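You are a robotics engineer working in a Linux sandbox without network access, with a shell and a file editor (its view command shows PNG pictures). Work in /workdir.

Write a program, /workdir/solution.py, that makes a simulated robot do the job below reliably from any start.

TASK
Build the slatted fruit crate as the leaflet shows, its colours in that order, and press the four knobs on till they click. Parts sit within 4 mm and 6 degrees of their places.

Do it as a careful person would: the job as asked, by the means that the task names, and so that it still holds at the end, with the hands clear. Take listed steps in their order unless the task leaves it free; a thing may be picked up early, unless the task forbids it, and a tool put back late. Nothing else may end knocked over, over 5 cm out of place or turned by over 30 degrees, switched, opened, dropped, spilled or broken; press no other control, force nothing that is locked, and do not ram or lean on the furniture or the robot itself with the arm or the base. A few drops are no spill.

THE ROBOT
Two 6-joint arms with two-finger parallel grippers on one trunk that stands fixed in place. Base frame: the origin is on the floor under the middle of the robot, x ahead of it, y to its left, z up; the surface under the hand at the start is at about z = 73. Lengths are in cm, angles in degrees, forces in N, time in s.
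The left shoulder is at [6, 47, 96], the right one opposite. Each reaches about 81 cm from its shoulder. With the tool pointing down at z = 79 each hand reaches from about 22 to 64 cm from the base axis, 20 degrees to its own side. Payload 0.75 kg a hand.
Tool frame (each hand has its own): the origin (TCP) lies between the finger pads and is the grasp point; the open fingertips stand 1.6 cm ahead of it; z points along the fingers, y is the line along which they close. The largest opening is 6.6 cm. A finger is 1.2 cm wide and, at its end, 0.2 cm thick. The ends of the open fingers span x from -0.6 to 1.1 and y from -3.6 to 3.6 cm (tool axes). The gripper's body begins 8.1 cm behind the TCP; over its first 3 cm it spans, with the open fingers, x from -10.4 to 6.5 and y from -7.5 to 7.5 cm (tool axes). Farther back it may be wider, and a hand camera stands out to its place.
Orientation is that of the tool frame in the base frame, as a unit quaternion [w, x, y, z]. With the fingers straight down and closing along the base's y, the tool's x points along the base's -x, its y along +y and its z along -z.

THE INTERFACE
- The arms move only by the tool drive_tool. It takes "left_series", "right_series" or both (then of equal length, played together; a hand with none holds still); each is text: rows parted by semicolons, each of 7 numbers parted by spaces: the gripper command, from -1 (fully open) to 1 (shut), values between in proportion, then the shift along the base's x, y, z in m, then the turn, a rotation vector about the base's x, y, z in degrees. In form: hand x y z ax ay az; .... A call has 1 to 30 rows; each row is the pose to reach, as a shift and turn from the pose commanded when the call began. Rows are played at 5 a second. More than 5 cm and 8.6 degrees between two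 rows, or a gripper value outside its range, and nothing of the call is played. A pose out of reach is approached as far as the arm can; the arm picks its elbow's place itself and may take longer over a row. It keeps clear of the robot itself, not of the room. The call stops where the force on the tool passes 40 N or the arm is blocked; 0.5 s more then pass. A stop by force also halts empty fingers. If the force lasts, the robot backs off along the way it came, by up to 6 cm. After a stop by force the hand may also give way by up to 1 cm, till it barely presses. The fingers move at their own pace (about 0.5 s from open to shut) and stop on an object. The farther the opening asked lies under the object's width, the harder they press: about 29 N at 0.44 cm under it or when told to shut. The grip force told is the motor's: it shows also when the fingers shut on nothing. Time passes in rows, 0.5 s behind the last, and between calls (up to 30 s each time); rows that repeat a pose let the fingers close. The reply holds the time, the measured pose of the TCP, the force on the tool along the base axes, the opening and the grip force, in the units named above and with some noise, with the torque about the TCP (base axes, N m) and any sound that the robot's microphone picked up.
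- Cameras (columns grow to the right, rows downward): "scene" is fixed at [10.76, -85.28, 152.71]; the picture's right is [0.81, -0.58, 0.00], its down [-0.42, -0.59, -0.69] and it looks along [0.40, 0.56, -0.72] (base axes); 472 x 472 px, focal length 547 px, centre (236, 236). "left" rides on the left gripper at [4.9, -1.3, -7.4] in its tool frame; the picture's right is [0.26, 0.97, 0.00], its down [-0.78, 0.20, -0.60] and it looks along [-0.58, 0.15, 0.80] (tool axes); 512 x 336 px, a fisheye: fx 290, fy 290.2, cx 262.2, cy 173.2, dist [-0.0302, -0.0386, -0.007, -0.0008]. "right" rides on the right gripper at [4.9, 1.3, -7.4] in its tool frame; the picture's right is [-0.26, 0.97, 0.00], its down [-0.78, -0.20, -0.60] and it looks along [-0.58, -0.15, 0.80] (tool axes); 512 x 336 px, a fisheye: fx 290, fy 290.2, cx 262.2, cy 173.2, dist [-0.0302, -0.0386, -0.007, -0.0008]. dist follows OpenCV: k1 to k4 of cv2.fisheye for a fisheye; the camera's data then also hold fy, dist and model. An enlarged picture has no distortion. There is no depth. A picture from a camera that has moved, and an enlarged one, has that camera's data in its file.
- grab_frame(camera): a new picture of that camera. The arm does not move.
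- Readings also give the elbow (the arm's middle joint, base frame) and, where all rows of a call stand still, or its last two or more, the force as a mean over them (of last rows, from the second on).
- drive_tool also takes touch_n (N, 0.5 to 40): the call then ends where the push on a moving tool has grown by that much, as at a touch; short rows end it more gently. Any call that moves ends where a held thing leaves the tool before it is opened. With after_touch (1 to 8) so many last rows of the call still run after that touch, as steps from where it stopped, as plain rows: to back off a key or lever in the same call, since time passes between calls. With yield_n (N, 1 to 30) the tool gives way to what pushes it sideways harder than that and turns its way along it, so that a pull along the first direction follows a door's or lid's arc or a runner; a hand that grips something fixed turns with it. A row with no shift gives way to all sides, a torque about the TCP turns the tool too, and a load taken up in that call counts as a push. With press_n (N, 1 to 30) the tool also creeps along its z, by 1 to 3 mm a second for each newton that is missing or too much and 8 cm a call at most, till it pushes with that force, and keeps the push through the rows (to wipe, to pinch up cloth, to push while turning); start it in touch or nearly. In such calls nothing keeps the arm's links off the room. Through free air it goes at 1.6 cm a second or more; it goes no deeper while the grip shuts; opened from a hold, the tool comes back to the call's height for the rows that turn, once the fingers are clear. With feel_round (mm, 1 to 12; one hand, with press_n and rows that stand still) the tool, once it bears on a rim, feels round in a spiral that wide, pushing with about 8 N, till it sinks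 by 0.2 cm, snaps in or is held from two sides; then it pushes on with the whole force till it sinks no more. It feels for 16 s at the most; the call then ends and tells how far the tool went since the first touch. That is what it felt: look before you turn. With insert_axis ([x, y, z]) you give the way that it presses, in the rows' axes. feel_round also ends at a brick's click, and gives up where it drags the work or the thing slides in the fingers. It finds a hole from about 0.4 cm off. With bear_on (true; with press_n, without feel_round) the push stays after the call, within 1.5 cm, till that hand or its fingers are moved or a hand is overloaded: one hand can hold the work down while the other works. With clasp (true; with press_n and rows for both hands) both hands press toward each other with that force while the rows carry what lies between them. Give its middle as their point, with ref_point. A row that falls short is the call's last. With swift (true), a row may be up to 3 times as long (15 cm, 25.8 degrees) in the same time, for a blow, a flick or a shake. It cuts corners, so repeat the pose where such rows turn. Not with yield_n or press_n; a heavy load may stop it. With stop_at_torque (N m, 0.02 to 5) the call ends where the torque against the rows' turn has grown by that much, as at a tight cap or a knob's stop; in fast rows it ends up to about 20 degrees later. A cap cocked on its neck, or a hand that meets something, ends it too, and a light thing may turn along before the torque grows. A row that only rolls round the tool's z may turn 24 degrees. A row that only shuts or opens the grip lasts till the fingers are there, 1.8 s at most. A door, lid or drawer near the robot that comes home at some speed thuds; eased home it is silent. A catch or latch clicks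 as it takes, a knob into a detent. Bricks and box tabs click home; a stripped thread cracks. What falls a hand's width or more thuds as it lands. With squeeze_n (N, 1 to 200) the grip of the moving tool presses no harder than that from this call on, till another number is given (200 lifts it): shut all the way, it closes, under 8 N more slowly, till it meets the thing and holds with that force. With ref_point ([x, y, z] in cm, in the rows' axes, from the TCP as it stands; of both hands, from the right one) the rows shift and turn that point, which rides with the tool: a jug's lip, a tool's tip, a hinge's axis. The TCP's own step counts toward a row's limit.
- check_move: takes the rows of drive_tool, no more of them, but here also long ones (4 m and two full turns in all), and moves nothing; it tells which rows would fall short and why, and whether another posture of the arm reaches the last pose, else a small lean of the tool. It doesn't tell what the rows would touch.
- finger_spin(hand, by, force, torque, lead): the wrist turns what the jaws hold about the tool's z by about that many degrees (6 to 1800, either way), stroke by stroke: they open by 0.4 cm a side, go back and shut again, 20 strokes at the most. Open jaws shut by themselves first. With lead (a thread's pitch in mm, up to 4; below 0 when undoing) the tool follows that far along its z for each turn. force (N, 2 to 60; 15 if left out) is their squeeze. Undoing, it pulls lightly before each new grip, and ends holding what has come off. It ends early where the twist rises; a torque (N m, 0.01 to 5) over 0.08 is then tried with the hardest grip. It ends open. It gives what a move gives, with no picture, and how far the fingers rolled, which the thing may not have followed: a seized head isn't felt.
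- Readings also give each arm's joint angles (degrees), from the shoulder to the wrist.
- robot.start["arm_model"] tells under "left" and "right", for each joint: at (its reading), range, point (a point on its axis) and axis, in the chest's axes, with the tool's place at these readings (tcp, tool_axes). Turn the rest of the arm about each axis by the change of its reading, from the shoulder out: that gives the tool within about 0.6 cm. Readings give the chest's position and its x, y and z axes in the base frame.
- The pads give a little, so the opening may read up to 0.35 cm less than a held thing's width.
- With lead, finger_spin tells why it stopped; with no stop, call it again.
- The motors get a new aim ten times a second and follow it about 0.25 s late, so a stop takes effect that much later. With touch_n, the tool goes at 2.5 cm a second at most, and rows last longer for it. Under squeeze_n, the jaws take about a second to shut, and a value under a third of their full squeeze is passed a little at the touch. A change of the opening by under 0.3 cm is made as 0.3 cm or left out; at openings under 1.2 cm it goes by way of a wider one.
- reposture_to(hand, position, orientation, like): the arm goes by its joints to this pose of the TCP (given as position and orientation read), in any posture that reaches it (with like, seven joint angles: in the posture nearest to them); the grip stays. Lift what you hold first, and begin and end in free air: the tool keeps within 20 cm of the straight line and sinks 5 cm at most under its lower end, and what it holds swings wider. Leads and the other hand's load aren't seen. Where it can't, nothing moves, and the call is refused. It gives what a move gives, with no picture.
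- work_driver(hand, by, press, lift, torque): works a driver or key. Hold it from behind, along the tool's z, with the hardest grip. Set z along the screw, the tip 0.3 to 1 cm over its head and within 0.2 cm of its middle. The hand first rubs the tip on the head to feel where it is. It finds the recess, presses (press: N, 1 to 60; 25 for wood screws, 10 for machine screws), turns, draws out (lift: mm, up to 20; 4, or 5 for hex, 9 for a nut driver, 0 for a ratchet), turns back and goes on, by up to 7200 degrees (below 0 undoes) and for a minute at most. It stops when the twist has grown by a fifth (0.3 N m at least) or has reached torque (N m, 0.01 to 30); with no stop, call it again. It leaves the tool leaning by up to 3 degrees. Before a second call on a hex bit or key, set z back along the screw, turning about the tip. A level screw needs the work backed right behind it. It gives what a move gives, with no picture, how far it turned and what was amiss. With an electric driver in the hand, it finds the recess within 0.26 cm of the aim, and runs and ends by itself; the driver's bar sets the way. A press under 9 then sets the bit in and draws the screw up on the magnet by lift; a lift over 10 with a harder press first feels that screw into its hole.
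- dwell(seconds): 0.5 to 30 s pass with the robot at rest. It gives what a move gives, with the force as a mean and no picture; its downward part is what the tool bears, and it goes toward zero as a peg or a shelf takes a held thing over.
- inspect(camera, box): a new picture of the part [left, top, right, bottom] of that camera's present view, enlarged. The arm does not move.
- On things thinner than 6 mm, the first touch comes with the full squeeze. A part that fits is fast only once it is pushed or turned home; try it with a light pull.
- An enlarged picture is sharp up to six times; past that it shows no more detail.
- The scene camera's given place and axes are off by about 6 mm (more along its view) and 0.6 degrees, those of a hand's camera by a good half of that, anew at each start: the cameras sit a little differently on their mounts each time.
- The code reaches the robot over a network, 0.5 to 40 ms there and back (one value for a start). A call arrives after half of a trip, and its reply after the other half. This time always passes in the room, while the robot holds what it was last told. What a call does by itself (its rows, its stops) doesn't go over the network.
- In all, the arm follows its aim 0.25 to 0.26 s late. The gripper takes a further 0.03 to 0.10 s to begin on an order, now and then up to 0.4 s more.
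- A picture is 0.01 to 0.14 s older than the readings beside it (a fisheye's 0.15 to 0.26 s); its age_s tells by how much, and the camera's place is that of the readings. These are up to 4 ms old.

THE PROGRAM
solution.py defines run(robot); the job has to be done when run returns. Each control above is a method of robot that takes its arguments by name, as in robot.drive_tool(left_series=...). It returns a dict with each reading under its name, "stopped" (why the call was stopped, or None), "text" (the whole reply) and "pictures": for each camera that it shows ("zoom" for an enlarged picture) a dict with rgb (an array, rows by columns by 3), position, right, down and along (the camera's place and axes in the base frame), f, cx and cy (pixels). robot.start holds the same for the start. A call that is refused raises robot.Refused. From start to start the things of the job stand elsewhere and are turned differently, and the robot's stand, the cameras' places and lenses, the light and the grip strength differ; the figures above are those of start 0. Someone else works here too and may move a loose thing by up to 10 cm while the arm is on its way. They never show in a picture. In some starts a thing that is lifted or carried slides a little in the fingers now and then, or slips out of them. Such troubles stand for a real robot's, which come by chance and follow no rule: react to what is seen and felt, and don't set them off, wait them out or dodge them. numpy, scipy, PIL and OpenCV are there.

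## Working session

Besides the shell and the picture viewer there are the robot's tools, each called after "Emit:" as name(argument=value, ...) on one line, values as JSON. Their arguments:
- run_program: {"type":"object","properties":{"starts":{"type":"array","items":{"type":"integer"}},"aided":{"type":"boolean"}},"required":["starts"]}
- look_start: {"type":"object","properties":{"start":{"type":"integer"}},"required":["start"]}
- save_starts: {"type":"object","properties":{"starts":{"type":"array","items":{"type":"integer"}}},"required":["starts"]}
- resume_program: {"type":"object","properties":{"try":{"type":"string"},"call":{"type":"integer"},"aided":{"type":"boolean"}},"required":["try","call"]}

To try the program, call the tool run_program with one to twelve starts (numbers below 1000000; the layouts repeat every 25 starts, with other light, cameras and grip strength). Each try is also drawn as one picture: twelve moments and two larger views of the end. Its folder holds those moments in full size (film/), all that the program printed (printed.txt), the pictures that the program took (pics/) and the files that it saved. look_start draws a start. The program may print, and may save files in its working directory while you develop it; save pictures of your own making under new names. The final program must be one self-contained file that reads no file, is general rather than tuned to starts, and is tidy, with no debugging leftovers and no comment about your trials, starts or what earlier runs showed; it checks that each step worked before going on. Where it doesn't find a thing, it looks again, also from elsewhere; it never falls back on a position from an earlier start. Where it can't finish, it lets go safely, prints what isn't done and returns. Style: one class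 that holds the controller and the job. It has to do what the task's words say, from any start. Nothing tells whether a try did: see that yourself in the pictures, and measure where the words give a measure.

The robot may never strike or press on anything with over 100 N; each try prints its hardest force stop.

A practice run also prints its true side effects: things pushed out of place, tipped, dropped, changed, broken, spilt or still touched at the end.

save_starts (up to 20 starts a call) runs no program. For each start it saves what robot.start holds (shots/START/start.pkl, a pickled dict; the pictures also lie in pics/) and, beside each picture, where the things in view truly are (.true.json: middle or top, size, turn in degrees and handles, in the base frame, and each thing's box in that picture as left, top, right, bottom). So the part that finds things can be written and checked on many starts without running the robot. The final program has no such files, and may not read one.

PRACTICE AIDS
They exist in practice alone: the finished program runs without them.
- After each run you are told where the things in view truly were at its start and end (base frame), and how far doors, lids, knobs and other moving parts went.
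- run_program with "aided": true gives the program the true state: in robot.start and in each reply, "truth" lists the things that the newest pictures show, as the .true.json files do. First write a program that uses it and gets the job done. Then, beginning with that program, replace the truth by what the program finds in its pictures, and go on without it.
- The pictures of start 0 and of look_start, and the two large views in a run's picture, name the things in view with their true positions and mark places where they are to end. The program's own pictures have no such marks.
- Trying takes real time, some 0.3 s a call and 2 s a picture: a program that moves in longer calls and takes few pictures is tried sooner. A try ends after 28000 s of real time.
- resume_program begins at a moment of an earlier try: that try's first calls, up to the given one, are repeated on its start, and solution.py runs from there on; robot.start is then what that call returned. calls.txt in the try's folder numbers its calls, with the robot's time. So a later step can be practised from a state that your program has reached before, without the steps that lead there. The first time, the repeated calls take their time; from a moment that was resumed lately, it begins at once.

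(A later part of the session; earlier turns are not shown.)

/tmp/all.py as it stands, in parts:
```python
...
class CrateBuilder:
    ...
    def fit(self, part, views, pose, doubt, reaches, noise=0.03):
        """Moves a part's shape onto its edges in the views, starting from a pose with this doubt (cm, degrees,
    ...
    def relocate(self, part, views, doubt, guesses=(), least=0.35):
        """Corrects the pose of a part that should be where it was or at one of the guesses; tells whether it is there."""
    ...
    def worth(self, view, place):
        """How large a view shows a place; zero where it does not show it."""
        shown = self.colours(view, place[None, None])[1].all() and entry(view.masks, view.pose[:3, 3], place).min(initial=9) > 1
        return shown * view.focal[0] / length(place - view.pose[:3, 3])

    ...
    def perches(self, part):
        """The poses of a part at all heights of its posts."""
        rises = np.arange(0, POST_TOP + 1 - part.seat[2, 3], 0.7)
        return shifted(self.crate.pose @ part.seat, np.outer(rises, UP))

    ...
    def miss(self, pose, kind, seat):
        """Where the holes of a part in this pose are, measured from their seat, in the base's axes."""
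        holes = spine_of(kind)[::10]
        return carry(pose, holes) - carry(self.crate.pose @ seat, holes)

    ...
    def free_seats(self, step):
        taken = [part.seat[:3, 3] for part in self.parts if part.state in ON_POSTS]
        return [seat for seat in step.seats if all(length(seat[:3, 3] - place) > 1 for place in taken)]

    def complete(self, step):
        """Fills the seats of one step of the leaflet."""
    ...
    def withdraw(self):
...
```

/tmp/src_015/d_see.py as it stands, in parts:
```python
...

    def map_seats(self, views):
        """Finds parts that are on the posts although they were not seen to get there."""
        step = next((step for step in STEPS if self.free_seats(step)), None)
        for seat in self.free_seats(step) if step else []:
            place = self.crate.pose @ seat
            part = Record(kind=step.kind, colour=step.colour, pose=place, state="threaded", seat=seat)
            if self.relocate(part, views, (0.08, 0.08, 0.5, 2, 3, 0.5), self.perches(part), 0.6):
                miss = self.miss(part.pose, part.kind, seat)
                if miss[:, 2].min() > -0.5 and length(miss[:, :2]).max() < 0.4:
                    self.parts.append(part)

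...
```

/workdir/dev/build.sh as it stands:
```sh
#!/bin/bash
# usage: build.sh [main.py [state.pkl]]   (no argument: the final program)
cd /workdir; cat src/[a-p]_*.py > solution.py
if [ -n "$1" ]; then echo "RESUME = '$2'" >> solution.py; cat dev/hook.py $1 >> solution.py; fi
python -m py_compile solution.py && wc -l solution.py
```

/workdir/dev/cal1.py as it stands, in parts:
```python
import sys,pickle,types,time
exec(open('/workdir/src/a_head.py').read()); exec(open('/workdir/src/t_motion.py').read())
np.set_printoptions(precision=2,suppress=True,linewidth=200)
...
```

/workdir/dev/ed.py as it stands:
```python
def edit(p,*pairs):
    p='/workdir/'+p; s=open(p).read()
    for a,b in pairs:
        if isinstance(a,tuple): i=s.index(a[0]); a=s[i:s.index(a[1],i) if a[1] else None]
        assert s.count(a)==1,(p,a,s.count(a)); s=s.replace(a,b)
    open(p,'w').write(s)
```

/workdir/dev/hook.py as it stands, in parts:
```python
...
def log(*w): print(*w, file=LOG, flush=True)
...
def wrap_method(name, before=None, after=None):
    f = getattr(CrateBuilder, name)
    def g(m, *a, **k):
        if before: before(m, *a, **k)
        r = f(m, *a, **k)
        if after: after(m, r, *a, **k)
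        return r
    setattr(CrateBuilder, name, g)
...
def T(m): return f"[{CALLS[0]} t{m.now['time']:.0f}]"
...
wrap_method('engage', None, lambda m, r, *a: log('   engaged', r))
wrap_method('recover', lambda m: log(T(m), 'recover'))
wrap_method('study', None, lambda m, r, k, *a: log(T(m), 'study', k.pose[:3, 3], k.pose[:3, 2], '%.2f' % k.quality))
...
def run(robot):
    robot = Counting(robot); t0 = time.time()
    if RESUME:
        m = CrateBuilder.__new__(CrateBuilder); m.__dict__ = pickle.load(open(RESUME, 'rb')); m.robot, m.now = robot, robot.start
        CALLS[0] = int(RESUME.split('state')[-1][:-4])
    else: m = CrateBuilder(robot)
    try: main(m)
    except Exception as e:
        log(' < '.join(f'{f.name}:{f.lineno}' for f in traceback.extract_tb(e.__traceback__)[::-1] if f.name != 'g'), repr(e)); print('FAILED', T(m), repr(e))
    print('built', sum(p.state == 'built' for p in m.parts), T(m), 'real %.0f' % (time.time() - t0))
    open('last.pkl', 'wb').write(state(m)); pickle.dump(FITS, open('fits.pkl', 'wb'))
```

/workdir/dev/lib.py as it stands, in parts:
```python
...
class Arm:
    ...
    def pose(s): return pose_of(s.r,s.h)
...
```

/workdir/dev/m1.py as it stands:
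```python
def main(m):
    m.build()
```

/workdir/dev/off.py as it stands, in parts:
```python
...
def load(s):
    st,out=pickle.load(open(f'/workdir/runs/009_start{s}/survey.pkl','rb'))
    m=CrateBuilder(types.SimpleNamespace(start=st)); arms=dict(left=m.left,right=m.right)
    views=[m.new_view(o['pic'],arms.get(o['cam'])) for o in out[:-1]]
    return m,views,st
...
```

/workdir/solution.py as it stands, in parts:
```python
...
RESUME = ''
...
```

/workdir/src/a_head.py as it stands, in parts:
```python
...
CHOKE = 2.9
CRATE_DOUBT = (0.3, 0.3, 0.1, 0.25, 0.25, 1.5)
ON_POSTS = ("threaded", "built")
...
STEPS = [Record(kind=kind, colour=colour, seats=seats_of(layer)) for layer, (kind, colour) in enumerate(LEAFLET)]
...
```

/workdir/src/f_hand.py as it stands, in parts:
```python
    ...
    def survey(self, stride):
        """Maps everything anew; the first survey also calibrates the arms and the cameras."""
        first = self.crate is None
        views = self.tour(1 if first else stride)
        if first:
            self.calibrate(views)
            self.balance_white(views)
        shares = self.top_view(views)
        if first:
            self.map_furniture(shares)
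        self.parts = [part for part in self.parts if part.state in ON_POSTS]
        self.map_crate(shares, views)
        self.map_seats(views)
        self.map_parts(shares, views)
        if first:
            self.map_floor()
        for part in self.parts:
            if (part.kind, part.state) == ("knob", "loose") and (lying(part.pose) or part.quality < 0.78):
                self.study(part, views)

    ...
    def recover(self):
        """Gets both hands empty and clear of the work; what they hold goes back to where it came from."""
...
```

```bash
cd /workdir; for r in 015_start6 015_start5 015_start1 015_start4 015_start7; do echo == $r; grep -B14 "SETBACK" runs/$r/log.txt | grep -v "miss \[" | cut -c1-140 | awk '/no wood short/{exit} {print}' | grep -v "lead z" | head -48; done
```

```text
== 015_start6
   sink -> 0.18
   grip 3.5 3.51 0.0
   fit#34 knob loose q 0.49 n 36 d [ 0.09 -0.82  0.09  0.01  0.    0.33]
   fit#35 knob loose q 0.23 n 30 d [ 0.52 -0.76  0.02 -0.29 -0.02 -0.09]
   fit#36 knob loose q 0.49 n 36 d [-0.71 -0.82  0.09  0.01  0.01  0.33]
   fit#37 knob loose q 0.16 n 31 d [ 1.29 -0.74  0.01 -0.42  0.    0.09]
   fit#38 knob loose q 0.09 n 33 d [-0.73 -0.68  0.02 -0.04 -0.    0.  ]
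[167] SETBACK the red knob part is not where it should be confirm<move<place_crate<work<build<main<run<<module><_run_code<_run_m
--
   fit#80 crate loose q 0.89 n 288 d [ 0.01  0.    0.02  0.03  0.01 -0.14]
   fit#81 short loose q 0.76 n 35 d [-0.   -0.02 -0.07 -0.    0.25 -0.33]
   seat [-0.04 -0.09]
[366 t426] settle short wood 
[366 t426] pick left long blue [39.16 17.35 74.59] roll 0 z [-0.    0.41 -0.91] off -1.0 cost -0.7
   fit#82 long loose q 0.13 n 85 d [-0.    0.6  -0.16  0.02 -0.   -0.22]
   fit#83 long loose q 0.13 n 88 d [-0.    0.61 -0.12 -0.01 -0.01 -0.21]
   fit#84 long loose q 0.43 n 81 d [ 0.48  0.59 -0.19 -0.01 -0.01 -0.26]
   fit#85 long loose q 0.15 n 89 d [-0.    0.61 -0.18  0.02  0.   -0.22]
   fit#86 long loose q 0.43 n 80 d [-0.46  0.6  -0.13  0.03  0.01 -0.24]
[370] SETBACK the blue long part is not where it should be confirm<pick<move<complete<work<build<main<run<<module><_run_code<_run
--
   grip 3.5 3.51 0.2
   fit#293 knob loose q 0.55 n 29 d [ 0.08 -0.53  0.1   0.2  -0.03 -1.05]
   fit#294 knob loose q 0.56 n 30 d [ 0.88 -0.51  0.11  0.44 -0.03 -1.03]
   fit#295 knob loose q 0.56 n 30 d [-0.72 -0.52  0.11  0.36 -0.03 -0.95]
   fit#296 knob loose q 0.01 n 26 d [ 0. -0. -0. -0. -0.  0.]
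   fit#297 knob loose q 0.08 n 33 d [-0.72 -1.21  0.03 -0.   -0.01 -0.02]
[1249 t1279] pick right knob red [ 44.7 -40.5  75.1] roll 0 z [ 0.  0. -1.] off -0.4 cost 0.0
   fit#298 knob loose q 0.49 n 32 d [-0.05 -0.11  0.15 -0.47 -0.    0.09]
   fit#299 knob loose q 0.48 n 32 d [ 0.71 -0.11  0.05 -0.52 -0.01 -0.09]
   fit#300 knob loose q 0.48 n 30 d [-0.74 -0.1   0.43 -0.52  0.    0.25]
   fit#301 knob loose q 0.07 n 32 d [ 0.64  0.09 -0.02 -0.01  0.   -0.  ]
   fit#302 knob loose q 0.26 n 26 d [-1.55 -0.05  0.3   0.28  0.02  0.26]
[1253] SETBACK the red knob part is not where it should be confirm<pick<complete<work<build<main<run<<module><_run_code<_run_modu
== 015_start5
   fit#12 knob loose q 0.81 n 36 d [-0.01  0.05  0.03  0.    0.    0.  ]
   fit#13 knob loose q 0.87 n 38 d [ 0.03  0.04  0.02 -0.    0.    0.  ]
   fit#14 knob loose q 0.62 n 52 d [ 0.02  0.02 -0.01  0.01  0.    0.  ]
   fit#15 knob loose q 0.58 n 52 d [ 0.01  0.02 -0.02 -0.   -0.    0.  ]
[122 t166] study [31.9  22.22 74.24] [-0.99  0.1   0.07] 0.79
[122 t166] survey 18 mat [ 51.33 -10.33] crate [ 62.87 -12.23] minq 0.73 built 0
[122 t166] pick right short wood [ 42.41 -38.47  74.62] roll -0 z [ 0.  0. -1.] off 0.4 cost 3.1
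   fit#16 short loose q 0.92 n 68 d [ 0.02 -0.01 -0.1  -0.36  0.07 -0.06]
   sink -> 1.34
[130] SETBACK the fingers missed the wood short part pick<move<place_crate<work<build<main<run<<module><_run_code<_run_modu
--
   fit#149 long loose q 0.79 n 123 d [-0.1  -0.07 -0.03 -3.56 -0.38  0.  ]
   sink -> 0.17
   grip 0 2.1 32.7
   fit#150 long held q 0.80 n 36 d [ -0.54   0.08  -1.11  -0.9  -10.76  -0.37]
[733 t791] thread [0.   6.8  6.95]
   !reply {'stopped in row 1 (right hand)': 'the held thing left the tool; the commanded pose is now the measured one'}
[734] SETBACK the right arm stopped in row 1 (right hand): the held thing left the tool; the commanded pose is now the measured one play<lea
--
   fit#184 crate loose q 0.85 n 322 d [ 0.01 -0.01  0.01 -0.01  0.09  0.03]
   fit#185 short loose q 0.76 n 50 d [ 0.    0.02  0.19 -0.38 -1.5  -0.2 ]
   seat [0.01 0.37]
[919 t1014] settle short wood 
[919 t1014] pick right short wood [ 40.79 -41.09  74.66] roll 0 z [ 0.  0. -1.] off 0.4 cost -1.6
   fit#186 short loose q 0.91 n 67 d [-0.03  0.18 -0.14 -0.41  0.05  0.32]
   sink -> 0.96
[927] SETBACK the fingers missed the wood short part pick<move<complete<work<build<main<run<<module><_run_code<_run_module_
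--
   sink -> 0.11
   grip 2.6 2.58 0.0
   fit#271 handle loose q 0.19 n 48 d [  0.15   0.79   0.01  -0.09   0.48 -14.29]
   fit#272 handle loose q 0.06 n 46 d [-0.    0.23  0.    0.    0.01 -0.57]
   fit#273 handle loose q 0.20 n 48 d [ -0.6    0.75   0.04  -0.56   0.23 -14.37]
   fit#274 handle loose q 0.04 n 49 d [ 0.28  0.2   0.01 -0.22 -0.01 -0.17]
   fit#275 handle loose q 0.25 n 46 d [ -0.26   0.41   0.02  -0.37   0.19 -14.6 ]
[1270] SETBACK the teal handle part is not where it should be confirm<move<complete<work<build<main<run<<module><_run_code<_run_modu
== 015_start1
   fit#30 crate loose q 0.88 n 255 d [-0.01  0.03  0.02 -0.01  0.04  0.24]
   fit#31 short loose q 0.84 n 38 d [-0.02  0.05 -0.12  0.13  0.67  0.03]
   seat [-0.04 -0.2 ]
[292 t328] settle short wood 
[292 t328] pick right long blue [43.33  9.9  74.6 ] roll 0 z [-0.01  0.41 -0.91] off -4.6 cost 0.6
   fit#32 long loose q 0.90 n 89 d [ 0.37  0.06 -0.15  0.09 -0.07  0.03]
   sink -> 1.24
[300] SETBACK the fingers missed the blue long part pick<move<complete<work<build<main<run<<module><_run_code<_run_module_
--
   sink -> 0.23
   grip 3.5 3.48 0.2
   fit#111 crate loose q 0.74 n 243 d [ 0.06 -0.07 -0.03  0.05 -0.03  0.12]
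   fit#112 short loose q 0.79 n 46 d [-0.    0.01  0.11  0.3   0.35 -0.09]
   seat [0.16 0.07]
[697 t735] settle short wood 
== 015_start4
   sink -> 0.29
   grip 3.5 3.48 0.1
   fit#9 short loose q 0.93 n 69 d [ 0.17 -0.17 -0.02 -0.68  0.11 -0.25]
[154 t190] pick right short wood [ 43.9  -25.18  74.6 ] roll -0 z [ 0.  0. -1.] off 0.4 cost 6.5
   fit#10 short loose q 0.01 n 67 d [0. 0. 0. 0. 0. 0.]
   fit#11 short loose q 0.01 n 64 d [0. 0. 0. 0. 0. 0.]
   fit#12 short loose q 0.01 n 66 d [ 0.  0.  0. -0. -0. -0.]
   fit#13 short loose q 0.01 n 60 d [0. 0. 0. 0. 0. 0.]
   fit#14 short loose q 0.15 n 72 d [ 0.84  0.01  0.18 -0.13 -0.05 -0.24]
[157] SETBACK the wood short part is not where it should be confirm<pick<move<place_crate<work<build<main<run<<module><_run_code<_
--
   fit#157 short loose q 0.87 n 97 d [ 0.14  0.12 -0.01 -1.68 -0.21 -0.21]
[1020 t1032] pick right short wood [46.11 -4.84 74.59] roll -2 z [ 0.  0. -1.] off -3.5 cost 0.4
   fit#158 short loose q 0.85 n 97 d [-0.05 -0.    0.05 -0.02  0.02 -0.07]
   sink -> 0.11
   grip 0 2.08 33.3
   !reply {'stopped in row 3 (right hand)': 'the held thing left the tool; the commanded pose is now the measured one'}
[1031] SETBACK the right arm stopped in row 3 (right hand): the held thing left the tool; the commanded pose is now the measured one play<le
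== 015_start7
   fit#49 crate loose q 0.82 n 231 d [ 0.12 -0.    0.    0.01 -0.03  0.03]
   fit#50 short loose q 0.77 n 41 d [ 0.    0.04  0.23 -0.08 -1.09  0.09]
   seat [0.1  0.36]
[381 t388] settle short wood 
[381 t388] pick right short wood [ 42.77 -48.11  74.6 ] roll -0 z [ 0.  0. -1.] off -3.5 cost 0.4
   fit#51 short loose q 0.01 n 101 d [0. 0. 0. 0. 0. 0.]
   fit#52 short loose q 0.01 n 94 d [0. 0. 0. 0. 0. 0.]
   fit#53 short loose q 0.01 n 99 d [0. 0. 0. 0. 0. 0.]
   fit#54 short loose q 0.01 n 81 d [0. 0. 0. 0. 0. 0.]
   fit#55 short loose q 0.01 n 99 d [0. 0. 0. 0. 0. 0.]
[384] SETBACK the wood short part is not where it should be confirm<pick<complete<work<build<main<run<<module><_run_code<_run_modu
```

```bash
cd /workdir; OMP_NUM_THREADS=1 timeout 100 python dev/fv.py 015_start6 34 84 293 298 015_start5 16 186;  grep -A8 "fit#16 \|fit#186 " runs/015_start5/log.txt | cut -c1-120; grep -A8 "fit#32 " runs/015_start1/log.txt | cut -c1-120; grep -A4 "fit#293\|fit#34 " -B14 runs/015_start6/log.txt | cut -c1-120
```

```text
   fit#16 short loose q 0.92 n 68 d [ 0.02 -0.01 -0.1  -0.36  0.07 -0.06]
     lead z 78.85 err [0.05 0.01 0.18] [ 0.14 -0.14 -0.17] F [2.8 1.7 4.1]
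     lead z 77.45 err [ 0.04 -0.02 -0.01] [ 0.01  0.07 -0.17] F [2.2 0.8 3.7]
     lead z 76.55 err [ 0.05 -0.08  0.44] [-0.17 -0.16 -0.33] F [ 0.3  1.8 22.2]
   sink -> 1.34
[130] SETBACK the fingers missed the wood short part pick<move<place_crate<work<build<main<run<<module><_run_code<_run_m
[130 t179] recover
   grip 4.8 4.8 0.1
     lead z 81.99 err [-0.34 -0.08 -0.56] [0.1  0.86 0.26] F [-2.2 -0.1 -7.4]
--
   fit#186 short loose q 0.91 n 67 d [-0.03  0.18 -0.14 -0.41  0.05  0.32]
     lead z 78.81 err [-0.12  0.02  0.12] [ 0.16  0.3  -0.21] F [ 2.9 -0.3  4.6]
     lead z 77.41 err [ 0.02  0.07 -0.08] [-0.12  0.06  0.24] F [3.6 0.1 4.8]
     lead z 76.51 err [ 0.15 -0.04  0.09] [ 0.13 -0.42 -0.18] F [2.1 0.9 7.5]
     lead z 76.30 err [ 0.18 -0.04  0.27] [ 0.23 -0.65 -0.19] F [-0.2 -1.2 13.6]
   sink -> 0.96
[927] SETBACK the fingers missed the wood short part pick<move<complete<work<build<main<run<<module><_run_code<_run_modu
[927 t1024] recover
   grip 3.7 3.77 0.1
   fit#32 long loose q 0.90 n 89 d [ 0.37  0.06 -0.15  0.09 -0.07  0.03]
     lead z 79.06 err [-0.17  0.01 -0.03] [ 0.06 -0.02  0.56] F [14.  15.5 -2.8]
     lead z 77.66 err [ 0.19 -0.12  0.21] [ 0.05 -0.2  -0.16] F [-11.2 -13.3   3.6]
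     lead z 76.76 err [ 0.12 -0.01  0.4 ] [-0.03 -0.16  0.01] F [-12.7 -17.    5.8]
     lead z 76.26 err [0.33 0.26 0.84] [ 1.1  -0.49 -0.1 ] F [ 8.6  6.1 11.5]
   sink -> 1.24
[300] SETBACK the fingers missed the blue long part pick<move<complete<work<build<main<run<<module><_run_code<_run_modul
[300 t338] recover
   grip 4.8 4.8 0.5
   sink -> 0.05
   grip 0 2.12 33.0
     lead z 79.35 err [-0.1  -0.12 -0.37] [-0.9   0.65  0.25] F [-2.7 -2.2 -7.3]
   fit#33 knob held q 0.60 n 24 d [ 0.07  0.08 -0.03 -0.01  0.    0.  ]
[156 t192] put [ 44.2  -42.29  76.32] [ 0.51 -0.51 -0.69]
     lead z 79.82 err [0.07 0.02 0.69] [-0.35 -0.29  1.27] F [-3.2 -0.6  4.2]
     lead z 78.12 err [-0.19 -0.15 -0.24] [-0.32  0.16  0.11] F [-7.3 -3.6  5.5]
     lead z 77.22 err [ 0.03  0.05 -0.03] [0.07 0.04 0.04] F [-6.7 -4.9  6.3]
     lead z 76.72 err [ 0.08  0.08 -0.03] [ 0.29 -0.08 -0.26] F [-6.  -3.5  5. ]
     lead z 76.42 err [0.12 0.07 0.08] [ 0.15 -0.22  0.21] F [-0.1 -0.2  4.5]
   sink -> 0.18
   grip 3.5 3.51 0.0
     lead z 76.80 err [ 0.29  0.06 -0.19] [-0.46 -0.04 -0.04] F [ 8.   3.4 -8.9]
     lead z 82.11 err [-0.22  0.08  0.06] [ 0.02 -0.09  0.03] F [ 9.   4.  -6.7]
   fit#34 knob loose q 0.49 n 36 d [ 0.09 -0.82  0.09  0.01  0.    0.33]
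   fit#35 knob loose q 0.23 n 30 d [ 0.52 -0.76  0.02 -0.29 -0.02 -0.09]
   fit#36 knob loose q 0.49 n 36 d [-0.71 -0.82  0.09  0.01  0.01  0.33]
   fit#37 knob loose q 0.16 n 31 d [ 1.29 -0.74  0.01 -0.42  0.    0.09]
   fit#38 knob loose q 0.09 n 33 d [-0.73 -0.68  0.02 -0.04 -0.    0.  ]
--
     lead z 75.86 err [0.09 0.06 0.05] [ 0.08 -0.18  0.1 ] F [-5.3 -0.4  6.2]
   sink -> 0.05
   grip 0 2.12 33.1
     lead z 79.93 err [ 0.11 -0.01 -0.09] [ 0.14  0.08 -0.03] F [ 8.3  2.9 -8.8]
   fit#292 knob held q 0.80 n 26 d [-0.02  0.15  0.11  0.    0.02 -0.  ]
[1238 t1266] put [ 44.41 -41.11  76.01] [ 0.3   0.52 -0.8 ]
     lead z 79.51 err [0.06 0.29 0.4 ] [-0.85  0.95 -0.3 ] F [ 2.8 -0.6  3.1]
     lead z 77.81 err [-0.02 -0.1  -0.08] [-0.44  0.02 -0.26] F [ 3.3 -0.9  3.2]
     lead z 76.91 err [-0.3   0.09 -0.23] [ 0.45  0.43 -0.12] F [-7.5  2.6  4.5]
     lead z 76.41 err [-0.05  0.21 -0.05] [0.31 0.06 0.13] F [-9.3  1.   6.6]
     lead z 76.11 err [0.04 0.21 0.18] [0.15 0.04 0.26] F [-10.8   5.    9.6]
   sink -> 0.28
   grip 3.5 3.51 0.2
     lead z 81.74 err [ 0.3  -0.12 -0.3 ] [-0.17 -0.21 -0.21] F [ 6.3  0.  -7.2]
   fit#293 knob loose q 0.55 n 29 d [ 0.08 -0.53  0.1   0.2  -0.03 -1.05]
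   fit#294 knob loose q 0.56 n 30 d [ 0.88 -0.51  0.11  0.44 -0.03 -1.03]
   fit#295 knob loose q 0.56 n 30 d [-0.72 -0.52  0.11  0.36 -0.03 -0.95]
   fit#296 knob loose q 0.01 n 26 d [ 0. -0. -0. -0. -0.  0.]
   fit#297 knob loose q 0.08 n 33 d [-0.72 -1.21  0.03 -0.   -0.01 -0.02]
```

View /tmp/m.png

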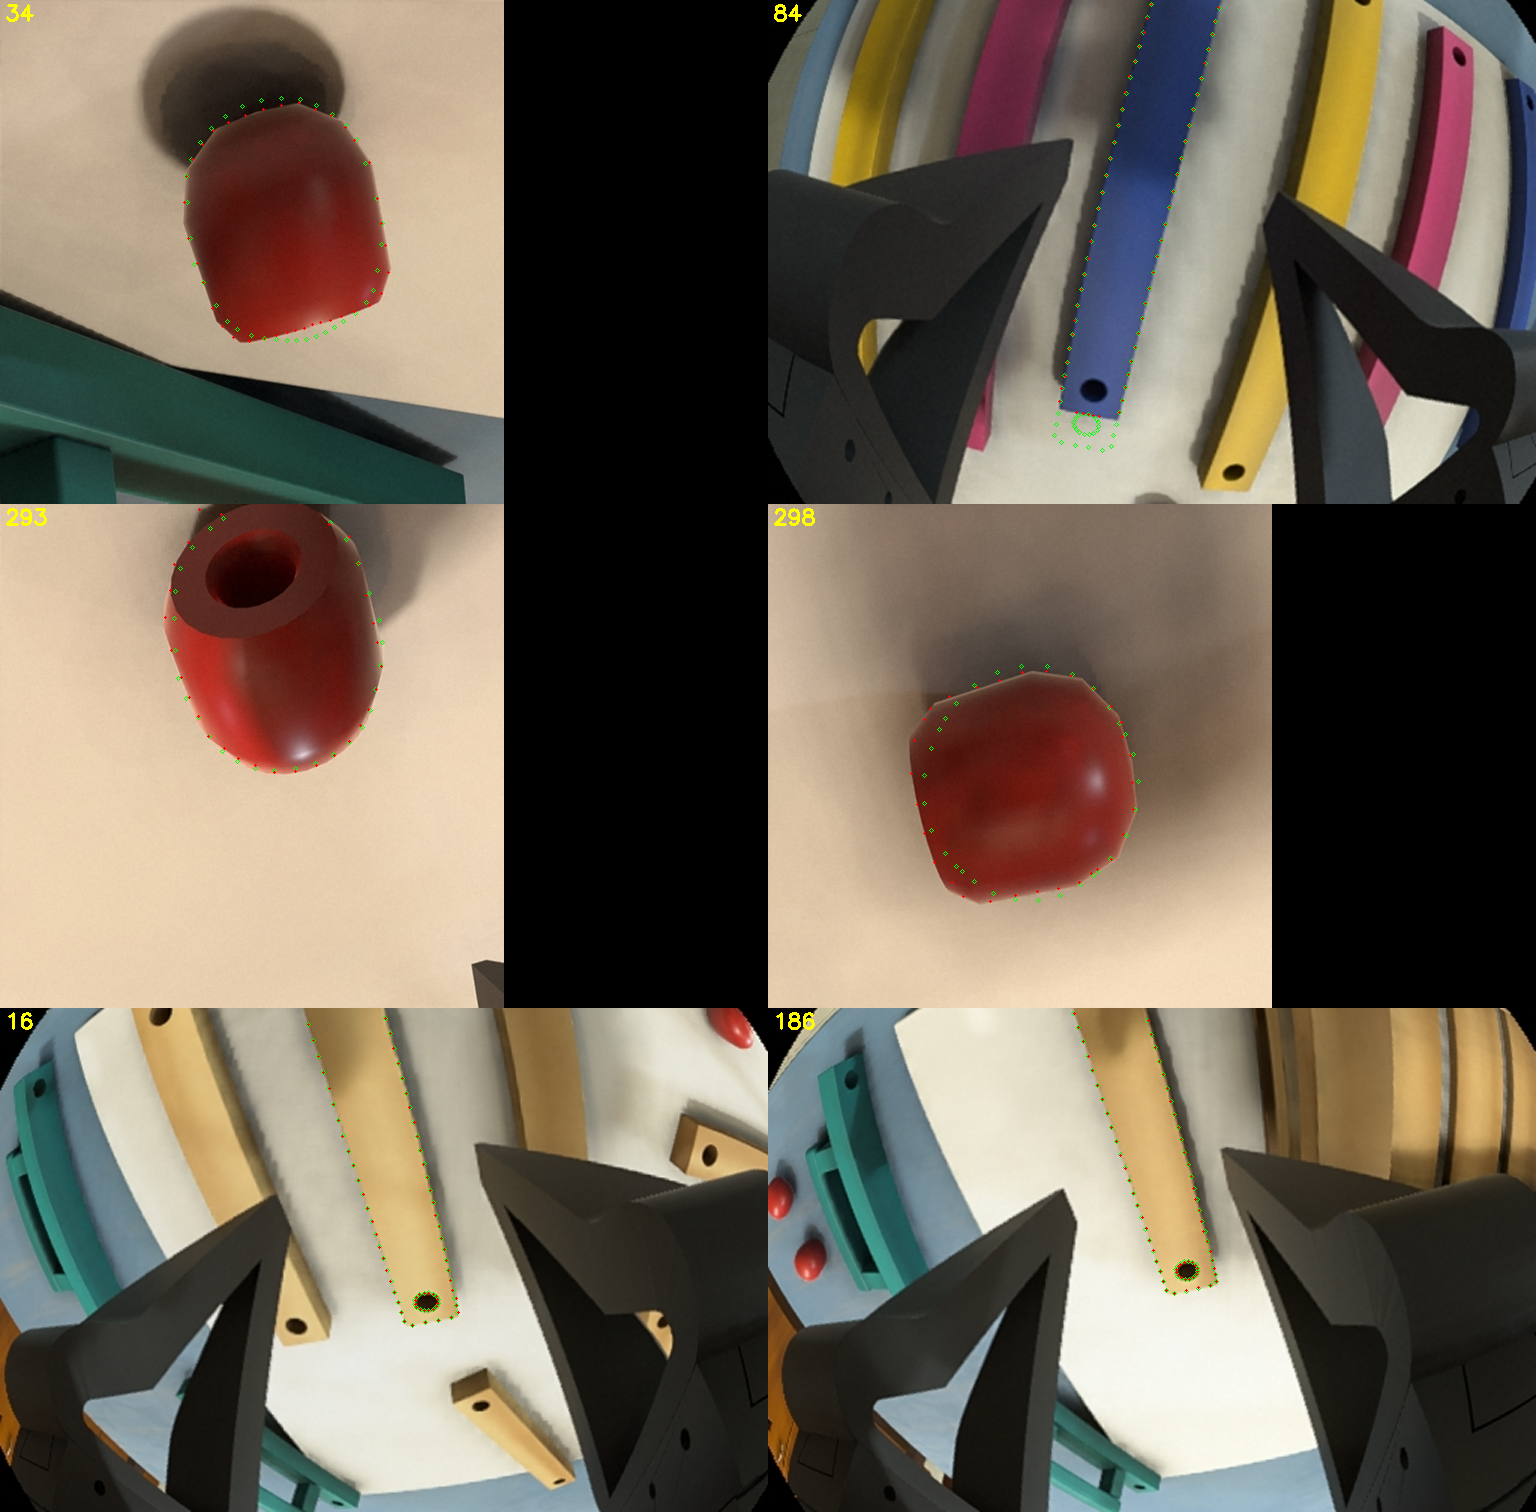

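```bash
cd /workdir; for r in runs/01[2-5]_*; do grep -H -B30 "left the tool; the commanded pose is now the measured one'" $r/log.txt | grep -v "fit#\|miss\|sink" | tail -n 400 | cut -c1-150 | awk '{a[NR]=$0} /!reply/{for(i=NR-4;i<=NR;i++)print a[i]; print "--"}' | sed 's/runs\///; s/\/log.txt//'; done | head -120
```

```text
012_start9-     lead z 75.90 err [-0.04 -0.05  0.1 ] [-0.18  0.07 -0.1 ] lag [ 0.45  1.36 -1.56 -0.3  -0.82  0.6 ] F [-10.1 -14.2   6.9]
012_start9-   grip 0 2.08 32.9
012_start9-     lead z 80.02 err [-0.35 -0.2  -1.9 ] [-1.19  1.08 -0.19] lag [ 0.32 -2.32 -1.08 -0.55 -0.4   0.28] F [ 0.5  0.2 -7.4]
012_start9-[294 t332] thread [ 0.  -6.8  4.1]
012_start9:   !reply {'stopped in row 6 (right hand)': 'the held thing left the tool; the commanded pose is now the measured one'}
--
013_start8-     lead z 76.03 err [0.06 0.13 0.06] [-0.21  0.01 -0.09] lag [-0.32  0.85 -0.24 -4.   -0.74  4.  ] F [-8.5 -7.7  6.1]
013_start8-   grip 0 2.18 9.8
013_start8-     lead z 76.05 err [-0.13  0.18  0.06] [-0.23  0.8   0.18] lag [-0.45 -0.6   0.61 -4.   -0.67  4.  ] F [ 8.6  8.  -7. ]
013_start8-     lead z 76.05 err [-0.43 -0.16  0.07] [-0.6  1.4 -0.2] lag [-0.57  0.1   0.39 -4.    1.04  4.  ] F [ 8.1  6.2 -4.1]
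013_start8:   !reply {'stopped in row 16 (right hand)': 'the held thing left the tool; the commanded pose is now the measured one'}
--
013_start8-     lead z 75.57 err [-0.08  0.13 -0.02] [ 0.01  0.07 -0.02] lag [-0.15  0.78 -0.75  0.24 -0.12 -0.33] F [ 1.6 -3.4  4.5]
013_start8-   grip 0 2.08 32.7
013_start8-     lead z 79.57 err [-0.21  0.1  -0.68] [0.98 0.99 0.19] lag [-0.13 -2.18  0.46  0.48 -0.53 -0.54] F [ 8.2 -9.  -7.3]
013_start8-[1491 t1712] put [44.5 -3.5 74.6] yaw -15 roll 0
013_start8:   !reply {'stopped in row 4 (left hand)': 'the held thing left the tool; the commanded pose is now the measured one'}
--
014_start2-     lead z 75.83 err [-0.04  0.09  0.24] [ 0.   -0.07  0.12] F [-10.1 -14.5   4.9]
014_start2-   grip 0 2.08 33.2
014_start2-     lead z 80.02 err [ 0.05 -0.52 -1.71] [-1.79  0.61  0.09] F [-1.4 -2.  -7.1]
014_start2-[715 t712] thread [ 0.   -6.8   9.75]
014_start2:   !reply {'stopped in row 4 (right hand)': 'the held thing left the tool; the commanded pose is now the measured one'}
--
014_start2-     lead z 75.97 err [ 0.02 -0.05  0.03] [-0.04 -0.2   0.34] F [-3.8 -7.4  9.8]
014_start2-   grip 0 2.1 32.8
014_start2-     lead z 79.99 err [-0.27 -0.44 -1.29] [-1.4   1.03 -0.11] F [ 0.5 -0.2 -6. ]
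014_start2-[780 t798] thread [ 0.   -6.8   9.75]
014_start2:   !reply {'stopped in row 5 (right hand)': 'the held thing left the tool; the commanded pose is now the measured one'}
--
014_start8-     lead z 76.34 err [ 0.06 -0.   -0.  ] [-0.09 -0.12  0.09] F [-7.8 -4.6  5.3]
014_start8-   grip 0 2.18 10.2
014_start8-     lead z 76.34 err [-0.05  0.25 -0.19] [-0.04  0.52 -0.43] F [ 6.6  8.1 -8.7]
014_start8-     lead z 76.34 err [-0.05 -0.09 -0.05] [ 0.72  0.47 -0.03] F [ 7.4  4.7 -9.3]
014_start8:   !reply {'stopped in row 24 (right hand)': 'the held thing left the tool; the commanded pose is now the measured one'}
--
014_start8-     lead z 76.15 err [0.06 0.21 0.08] [ 0.05 -0.32  0.17] F [-4.2 -2.9  5.7]
014_start8-     lead z 76.05 err [0.08 0.14 0.1 ] [ 0.16 -0.32 -0.15] F [-0.7  1.2  2.2]
014_start8-   grip 0 2.18 9.3
014_start8-     lead z 76.04 err [0.25 0.12 0.05] [ 0.19  0.11 -0.54] F [ 6.9  4.1 -7.6]
014_start8:   !reply {'stopped in row 17 (right hand)': 'the held thing left the tool; the commanded pose is now the measured one'}
--
014_start9-     lead z 76.06 err [-0.06  0.04 -0.1 ] [ 0.12 -0.18  0.19] F [2.1 2.5 3.5]
014_start9-     lead z 75.76 err [-0.18 -0.11 -0.16] [-0.64  0.22  0.  ] F [-11.1 -16.5   4. ]
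014_start9-     lead z 75.66 err [-0.03  0.03 -0.05] [0.01 0.32 0.18] F [-4.3 -4.8 -1.3]
014_start9-   grip 0 2.08 32.9
014_start9:   !reply {'stopped in row 3 (right hand)': 'the held thing left the tool; the commanded pose is now the measured one'}
--
015_start11-     lead z 75.85 err [-0.   -0.08 -0.11] [ 0.2   0.02 -0.1 ] F [16.3 15.7 -2.2]
015_start11-   grip 0 2.09 33.1
015_start11-     lead z 79.72 err [-0.38 -0.46 -1.2 ] [-1.58  1.09  0.21] F [-2.4 -1.2 -6.8]
015_start11-[638 t630] thread [0.   6.8  6.95]
015_start11:   !reply {'stopped in row 4 (right hand)': 'the held thing left the tool; the commanded pose is now the measured one'}
--
015_start4-     lead z 76.20 err [-0.04 -0.01  0.07] [ 0.22 -0.17 -0.23] F [-9.5 -9.6  3.7]
015_start4-     lead z 75.90 err [ 0.09 -0.03  0.  ] [-0.15  0.14 -0.1 ] F [-12.6 -13.8   1.7]
015_start4-     lead z 75.80 err [-0.05  0.22  0.11] [-0.04  0.15  0.13] F [ 1.8  2.  -1.8]
015_start4-   grip 0 2.08 33.3
015_start4:   !reply {'stopped in row 3 (right hand)': 'the held thing left the tool; the commanded pose is now the measured one'}
--
015_start5-     lead z 75.67 err [0.1  0.08 0.17] [ 0.29 -0.02  0.29] F [4.  6.4 6.8]
015_start5-   grip 0 2.1 32.7
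015_start5-     lead z 79.77 err [-0.16 -0.25 -1.06] [-1.11  0.71 -0.07] F [ 4.7  9.3 -4.8]
015_start5-[733 t791] thread [0.   6.8  6.95]
015_start5:   !reply {'stopped in row 1 (right hand)': 'the held thing left the tool; the commanded pose is now the measured one'}
--
```

```bash
cd /workdir; cat > /tmp/t3.py <<'EOF'
exec(open('/workdir/dev/off.py').read())
import re
for run in sys.argv[1:]:
    seen=set()
    for f in sorted(glob.glob(f'/workdir/runs/{run}/views*.pkl'),key=lambda f:int(re.findall(r'\d+',f)[-1])):
        d,views=pickle.load(open(f,'rb')); m=CrateBuilder.__new__(CrateBuilder); m.__dict__=d
        m.parts=[p for p in m.parts if p.state in ON_POSTS]
        if not m.parts or len(m.parts) in seen: continue
        seen.add(len(m.parts))
        m.relocate(m.crate, views, (0.5, 0.5, 0.1, 0.3, 0.3, 3))
        top=max(p.seat[2,3] for p in m.parts); out=[]
        def q(p):
            vs=sorted(views,key=lambda v:-m.worth(v,p.pose[:3,3]))[:10]
            R=[m.fit(p,vs,g,(0.08,0.08,0.5,2,3,0.5),(0.9,0.6,0.35,0.2,0.15)) for g in m.perches(p)]
            r=R[0] if R[0][1]>max(r[1] for r in R)-.08 else max(R,key=lambda r:r[1]); return '%s %.2f n%d h%.1f'%(p.kind,r[1],r[2],m.miss(r[0],p.kind,p.seat)[:,2].max())
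        for p in m.parts:
            if p.seat[2,3]>top-1.5: out.append(q(p))
        step=next((s for s in STEPS if m.free_seats(s)),None); out.append('| absent')
        for seat in m.free_seats(step) if step else []:
            out.append(q(Record(kind=step.kind,colour=step.colour,pose=m.crate.pose@seat,state='threaded',seat=seat)))
        print(run,f.split('/')[-1],'; '.join(out),flush=True)
EOF
OMP_NUM_THREADS=1 timeout 560 python /tmp/t3.py $(cd runs; ls -d 014_* 015_*) 2>&1 | head -40
```

```text
014_start2 views767.pkl short 0.73 n280 h-0.0; short 0.77 n322 h0.0; long 0.71 n336 h0.1; long 0.72 n311 h0.0; | absent; long 0.01 n529 h-0.0; long 0.00 n496 h0.0
014_start9 views1133.pkl short 0.70 n213 h0.0; short 0.59 n103 h0.0; long 0.70 n507 h0.0; | absent; long 0.00 n518 h0.0
014_start9 views1436.pkl short 0.45 n142 h1.4; short 0.77 n180 h-0.0; long 0.77 n547 h0.0; long 0.73 n503 h0.1; | absent; short 0.22 n346 h-0.1; short 0.19 n174 h-0.5
015_start0 views475.pkl short 0.82 n221 h-0.0; | absent; short 0.27 n186 h-0.4
015_start1 views352.pkl short 0.86 n185 h0.0; short 0.71 n163 h0.0; | absent; long 0.02 n670 h0.0; long 0.00 n400 h0.0
015_start1 views749.pkl short 0.64 n212 h-0.0; long 0.84 n593 h0.1; long 0.79 n347 h0.1; | absent; short 0.15 n276 h-0.1
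015_start10 views1165.pkl knob 0.80 n164 h-0.1; knob 0.78 n161 h-0.0; knob 0.83 n146 h-0.2; | absent; knob 0.01 n151 h0.4
015_start11 views693.pkl short 0.81 n221 h0.0; short 0.70 n191 h-0.0; long 0.86 n609 h0.0; | absent; long 0.01 n473 h0.2
015_start11 views1037.pkl long 0.81 n510 h-0.0; long 0.86 n400 h-0.0; handle 0.65 n445 h0.0; | absent; handle 0.00 n550 h0.0
015_start4 views1085.pkl short 0.78 n216 h-0.0; long 0.87 n364 h0.0; long 0.75 n526 h-0.0; | absent; short 0.16 n291 h0.4
015_start5 views788.pkl short 0.64 n178 h-0.0; short 0.77 n198 h-0.0; long 0.79 n459 h0.0; | absent; long 0.01 n340 h0.0
015_start5 views979.pkl long 0.73 n346 h0.0; short 0.76 n307 h-0.0; long 0.82 n288 h-0.1; | absent; short 0.11 n208 h0.2
015_start5 views1322.pkl long 0.81 n149 h0.0; long 0.78 n310 h0.0; handle 0.73 n531 h0.0; | absent; handle 0.01 n454 h0.5
015_start6 views421.pkl short 0.68 n106 h0.0; short 0.81 n291 h-0.0; | absent; long 0.00 n685 h0.0; long 0.01 n250 h0.0
015_start6 views1305.pkl knob 0.88 n154 h-0.0; knob 0.87 n88 h-0.1; knob 0.84 n169 h-0.1; | absent; knob 0.01 n113 h0.0
015_start7 views436.pkl short 0.81 n235 h0.0; long 0.75 n431 h0.0; long 0.82 n436 h0.0; | absent; short 0.08 n339 h-0.3
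```

```bash
cd /workdir; cat > /tmp/e5.py <<'EOF'
exec(open('/workdir/dev/ed.py').read())
edit('src/d_see.py',
 ('''    def map_seats(self, views):
        """Finds parts that are on the posts although they were not seen to get there."""
''','''    def map_top(self, views):
        """Checks that the topmost parts on the posts are still there, and still down."""
        top = max((part.seat[2, 3] for part in self.parts), default=0)
        for part in [part for part in self.parts if part.seat[2, 3] > top - 0.5]:
            if not self.relocate(part, views, SEAT_DOUBT, self.perches(part)[1:], 0.4):
                self.parts = [other for other in self.parts if other is not part]
            elif self.miss(part.pose, part.kind, part.seat)[:, 2].max() > 0.7:
                part.state = "threaded"
            else:
                part.pose = self.crate.pose @ part.seat

    def map_seats(self, views):
        """Finds parts that are on the posts although they were not seen to get there."""
'''),
 ('self.relocate(part, views, (0.08, 0.08, 0.5, 2, 3, 0.5), self.perches(part), 0.6)','self.relocate(part, views, SEAT_DOUBT, self.perches(part)[1:], 0.6)'))
edit('src/a_head.py',('CRATE_DOUBT = (0.3, 0.3, 0.1, 0.25, 0.25, 1.5)','CRATE_DOUBT, SEAT_DOUBT = (0.3, 0.3, 0.1, 0.25, 0.25, 1.5), (0.08, 0.08, 0.5, 2, 3, 0.5)'))
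edit('src/f_hand.py',('''        self.map_seats(views)
''','''        self.map_top(views)
        self.map_seats(views)
'''))
EOF
python /tmp/e5.py; cat > dev/m2.py <<'EOF'
wrap_method('drag', lambda m, p: log(T(m), 'drag', p.arm.hand, p.part.pose[:3, 3], p.tools[[0, -1], :3, 3].ravel()))
def main(m):
    m.recover(); m.survey(2)
    for step in STEPS[:5]: m.complete(step)
    m.withdraw()
EOF
sed -i "s/^wrap_method('recover', lambda m: log(T(m), 'recover'))/&\nwrap_method('drag', lambda m, p: log(T(m), 'drag', p.arm.hand, p.part.pose[:3, 3], p.tools[[0, -1], :3, 3].ravel()))/" dev/hook.py; sed -i 1d dev/m2.py
dev/build.sh dev/m2.py /workdir/runs/015_start1/state697.pkl
```

```text
1661 solution.py
```

Emit:
resume_program(try="015_start1", call=697)

```text
start 1: the program ran to its end; ended at 736 s after 2 calls; force stops 0; side effects: none; picture: runs/016_start1/film.png
truly, at the start (base frame, cm): crate floor middle [51.2, -16.7, 80.5], turned -90.0 degrees; short slat middle [37.8, -33.6, 74.6], turned 0.0 degrees; short slat middle [37.9, -39.2, 74.6], turned 0.0 degrees; long blue slat middle [60.5, 15.1, 74.6], turned 66.0 degrees; long blue slat middle [43.8, 9.5, 74.6], turned -90.0 degrees; short slat middle [37.9, -44.8, 74.6], turned 0.0 degrees; short slat middle [37.3, -52.5, 74.6], turned -162.0 degrees; long yellow slat middle [49.4, 9.5, 74.6], turned -90.0 degrees; long yellow slat middle [30.4, 5.6, 74.6], turned 104.0 degrees; short slat middle [55.8, -33.5, 74.6], turned 0.0 degrees; short slat middle [55.9, -39.1, 74.6], turned 0.0 degrees; long pink slat middle [64.6, -17.5, 74.6], turned 99.0 degrees; long pink slat middle [38.2, 9.4, 74.6], turned -90.0 degrees; handle slat middle [55.9, -44.7, 76.3], turned 0.0 degrees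; handle slat middle [60.2, -53.5, 76.3], turned 10.0 degrees; crate knob middle [40.1, -19.2, 75.0], turned -144.0 degrees
truly, at the end (base frame, cm): crate floor middle [38.4, -19.9, 80.5], turned -90.0 degrees; short slat middle [37.8, -33.6, 74.6], turned 0.0 degrees; short slat middle [38.3, -10.2, 79.5], turned 0.0 degrees; long blue slat middle [45.1, -19.8, 78.1], turned 90.0 degrees; long blue slat middle [31.6, -20.0, 78.1], turned 90.0 degrees; short slat middle [38.5, -29.7, 82.3], turned 0.0 degrees; short slat middle [38.3, -29.7, 79.5], turned -179.0 degrees; long yellow slat middle [31.6, -20.0, 80.9], turned -90.0 degrees; long yellow slat middle [45.1, -19.9, 80.9], turned 90.0 degrees; short slat middle [38.2, -10.1, 76.7], turned 0.0 degrees; short slat middle [38.4, -29.7, 76.7], turned 0.0 degrees; long pink slat middle [64.6, -17.5, 74.6], turned 99.0 degrees; long pink slat middle [38.1, 9.4, 74.6], turned -90.0 degrees; handle slat middle [55.9, -44.6, 76.3], turned 0.0 degrees; handle slat middle [60.2, -53.5, 76.3], turned 10.0 degrees; crate knob middle [50.4, -64.0, 74.1], turned -69.0 degrees
FAILED [699 t736] KeyError('scene')
built 9 [699 t736] real 1
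```

```bash
cd /workdir; python - <<'EOF'
exec(open('/workdir/dev/ed.py').read())
edit('dev/hook.py',("        CALLS[0] = int(RESUME.split('state')[-1][:-4])\n","        CALLS[0] = int(RESUME.split('state')[-1][:-4]); robot.start = {**robot.start, 'pictures': robot.grab_frame(camera='scene')['pictures']}\n"))
EOF
dev/build.sh dev/m2.py /workdir/runs/015_start1/state697.pkl
```

```text
1661 solution.py
```

Emit:
resume_program(try="015_start1", call=697)

```text
start 1: the program ran to its end; ended at 928 s after 153 calls; force stops 0; side effects: none; picture: runs/017_start1/film.png
truly, at the start (base frame, cm): crate floor middle [51.2, -16.7, 80.5], turned -90.0 degrees; short slat middle [37.8, -33.6, 74.6], turned 0.0 degrees; short slat middle [37.9, -39.2, 74.6], turned 0.0 degrees; long blue slat middle [60.5, 15.1, 74.6], turned 66.0 degrees; long blue slat middle [43.8, 9.5, 74.6], turned -90.0 degrees; short slat middle [37.9, -44.8, 74.6], turned 0.0 degrees; short slat middle [37.3, -52.5, 74.6], turned -162.0 degrees; long yellow slat middle [49.4, 9.5, 74.6], turned -90.0 degrees; long yellow slat middle [30.4, 5.6, 74.6], turned 104.0 degrees; short slat middle [55.8, -33.5, 74.6], turned 0.0 degrees; short slat middle [55.9, -39.1, 74.6], turned 0.0 degrees; long pink slat middle [64.6, -17.5, 74.6], turned 99.0 degrees; long pink slat middle [38.2, 9.4, 74.6], turned -90.0 degrees; handle slat middle [55.9, -44.7, 76.3], turned 0.0 degrees; handle slat middle [60.2, -53.5, 76.3], turned 10.0 degrees; crate knob middle [40.1, -19.2, 75.0], turned -144.0 degrees
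truly, at the end (base frame, cm): crate floor middle [38.4, -20.0, 80.5], turned -90.0 degrees; short slat middle [38.4, -10.2, 82.3], turned 0.0 degrees; short slat middle [38.4, -10.3, 79.5], turned 0.0 degrees; long blue slat middle [45.2, -19.9, 78.1], turned 90.0 degrees; long blue slat middle [31.7, -20.0, 78.1], turned 90.0 degrees; short slat middle [38.5, -29.8, 82.3], turned 0.0 degrees; short slat middle [38.4, -29.8, 79.5], turned -179.0 degrees; long yellow slat middle [31.7, -20.1, 80.9], turned -90.0 degrees; long yellow slat middle [45.1, -20.0, 80.9], turned 90.0 degrees; short slat middle [38.3, -10.1, 76.7], turned 0.0 degrees; short slat middle [38.5, -29.8, 76.7], turned 0.0 degrees; long pink slat middle [64.6, -17.5, 74.6], turned 99.0 degrees; long pink slat middle [38.1, 9.4, 74.6], turned -90.0 degrees; handle slat middle [55.9, -44.6, 76.3], turned 0.0 degrees; handle slat middle [60.2, -53.5, 76.3], turned 10.0 degrees; crate knob middle [50.4, -64.0, 74.1], turned -69.0 degrees
built 10 [850 t928] real 246
```

```bash
cd /workdir; grep -v "fit#\|miss" runs/017_start1/log.txt | awk '/drag/{f=1} f' | cut -c1-140 | head -14;  grep -v "^  " runs/017_start1/log.txt | cut -c1-140; dev/build.sh dev/m1.py; rm -rf /tmp/src_018; cp -r src /tmp/src_018
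```

```text
[750 t796] drag right [ 37.68 -33.24  74.59] [ 44.35 -33.83  76.79  40.85 -39.9   76.79]
     lead z 82.29 err [0.03 0.1  0.75] [ 1.29  0.54 -0.32] F [ 3.1 -0.3  3.7]
   grip 0 0.0 25.7
     lead z 79.99 err [-0.11  0.37  0.22] [ 0.43 -0.25  0.46] F [ 2.1 -1.   4.4]
     lead z 78.59 err [-0.21 -0.03 -0.06] [-0.38  0.34 -0.13] F [-6.9 -0.5  4. ]
     lead z 77.69 err [-0.08 -0.12  0.02] [-0.04  0.13 -0.21] F [-8.2  0.7  5.3]
     lead z 77.19 err [ 0.03 -0.09 -0.09] [-0.03 -0.1   0.22] F [-8.  -1.8  5.4]
     lead z 76.89 err [ 0.16 -0.    0.21] [ 0.32 -0.16 -0.14] F [-1.6 -1.8  6.1]
     lead z 76.79 err [0.01 0.09 0.01] [0.39 0.02 0.1 ] F [-1.8 -0.2  3. ]
   sink -> 0.01
     lead z 76.19 err [0.42 0.03 0.49] [-0.09 -0.88 -0.27] F [ 8.2  0.9 -3.1]
     lead z 81.69 err [-0.28 -0.17 -0.44] [-0.1   0.57  0.07] F [ 8.2 -0.8 -6.1]
     lead z 108.00 err [0.19 0.2  0.01] [-0.51  0.65  0.91] F [-0.2  0.  -6.4]
     lead z 102.00 err [ 0.23  0.03 -0.79] [ 1.03  0.14 -0.35] F [-6.4  9.6 -1.9]
[698 t735] recover
[750 t796] survey 18 mat [ 46.33 -16.33] crate [ 38.13 -19.61] minq 0.82 built 9
[750 t796] drag right [ 37.68 -33.24  74.59] [ 44.35 -33.83  76.79  40.85 -39.9   76.79]
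[810 t882] survey 18 mat [ 46.33 -16.33] crate [ 38.12 -19.6 ] minq 0.81 built 9
[810 t882] pick right short wood [ 34.57 -39.44  74.6 ] roll -0 z [ 0.  0. -1.] off 3.5 cost 0.8
[823 t902] thread [9.8  0.   8.35]
[847 t923] settle short wood 
[847 t923] recover
1659 solution.py
```

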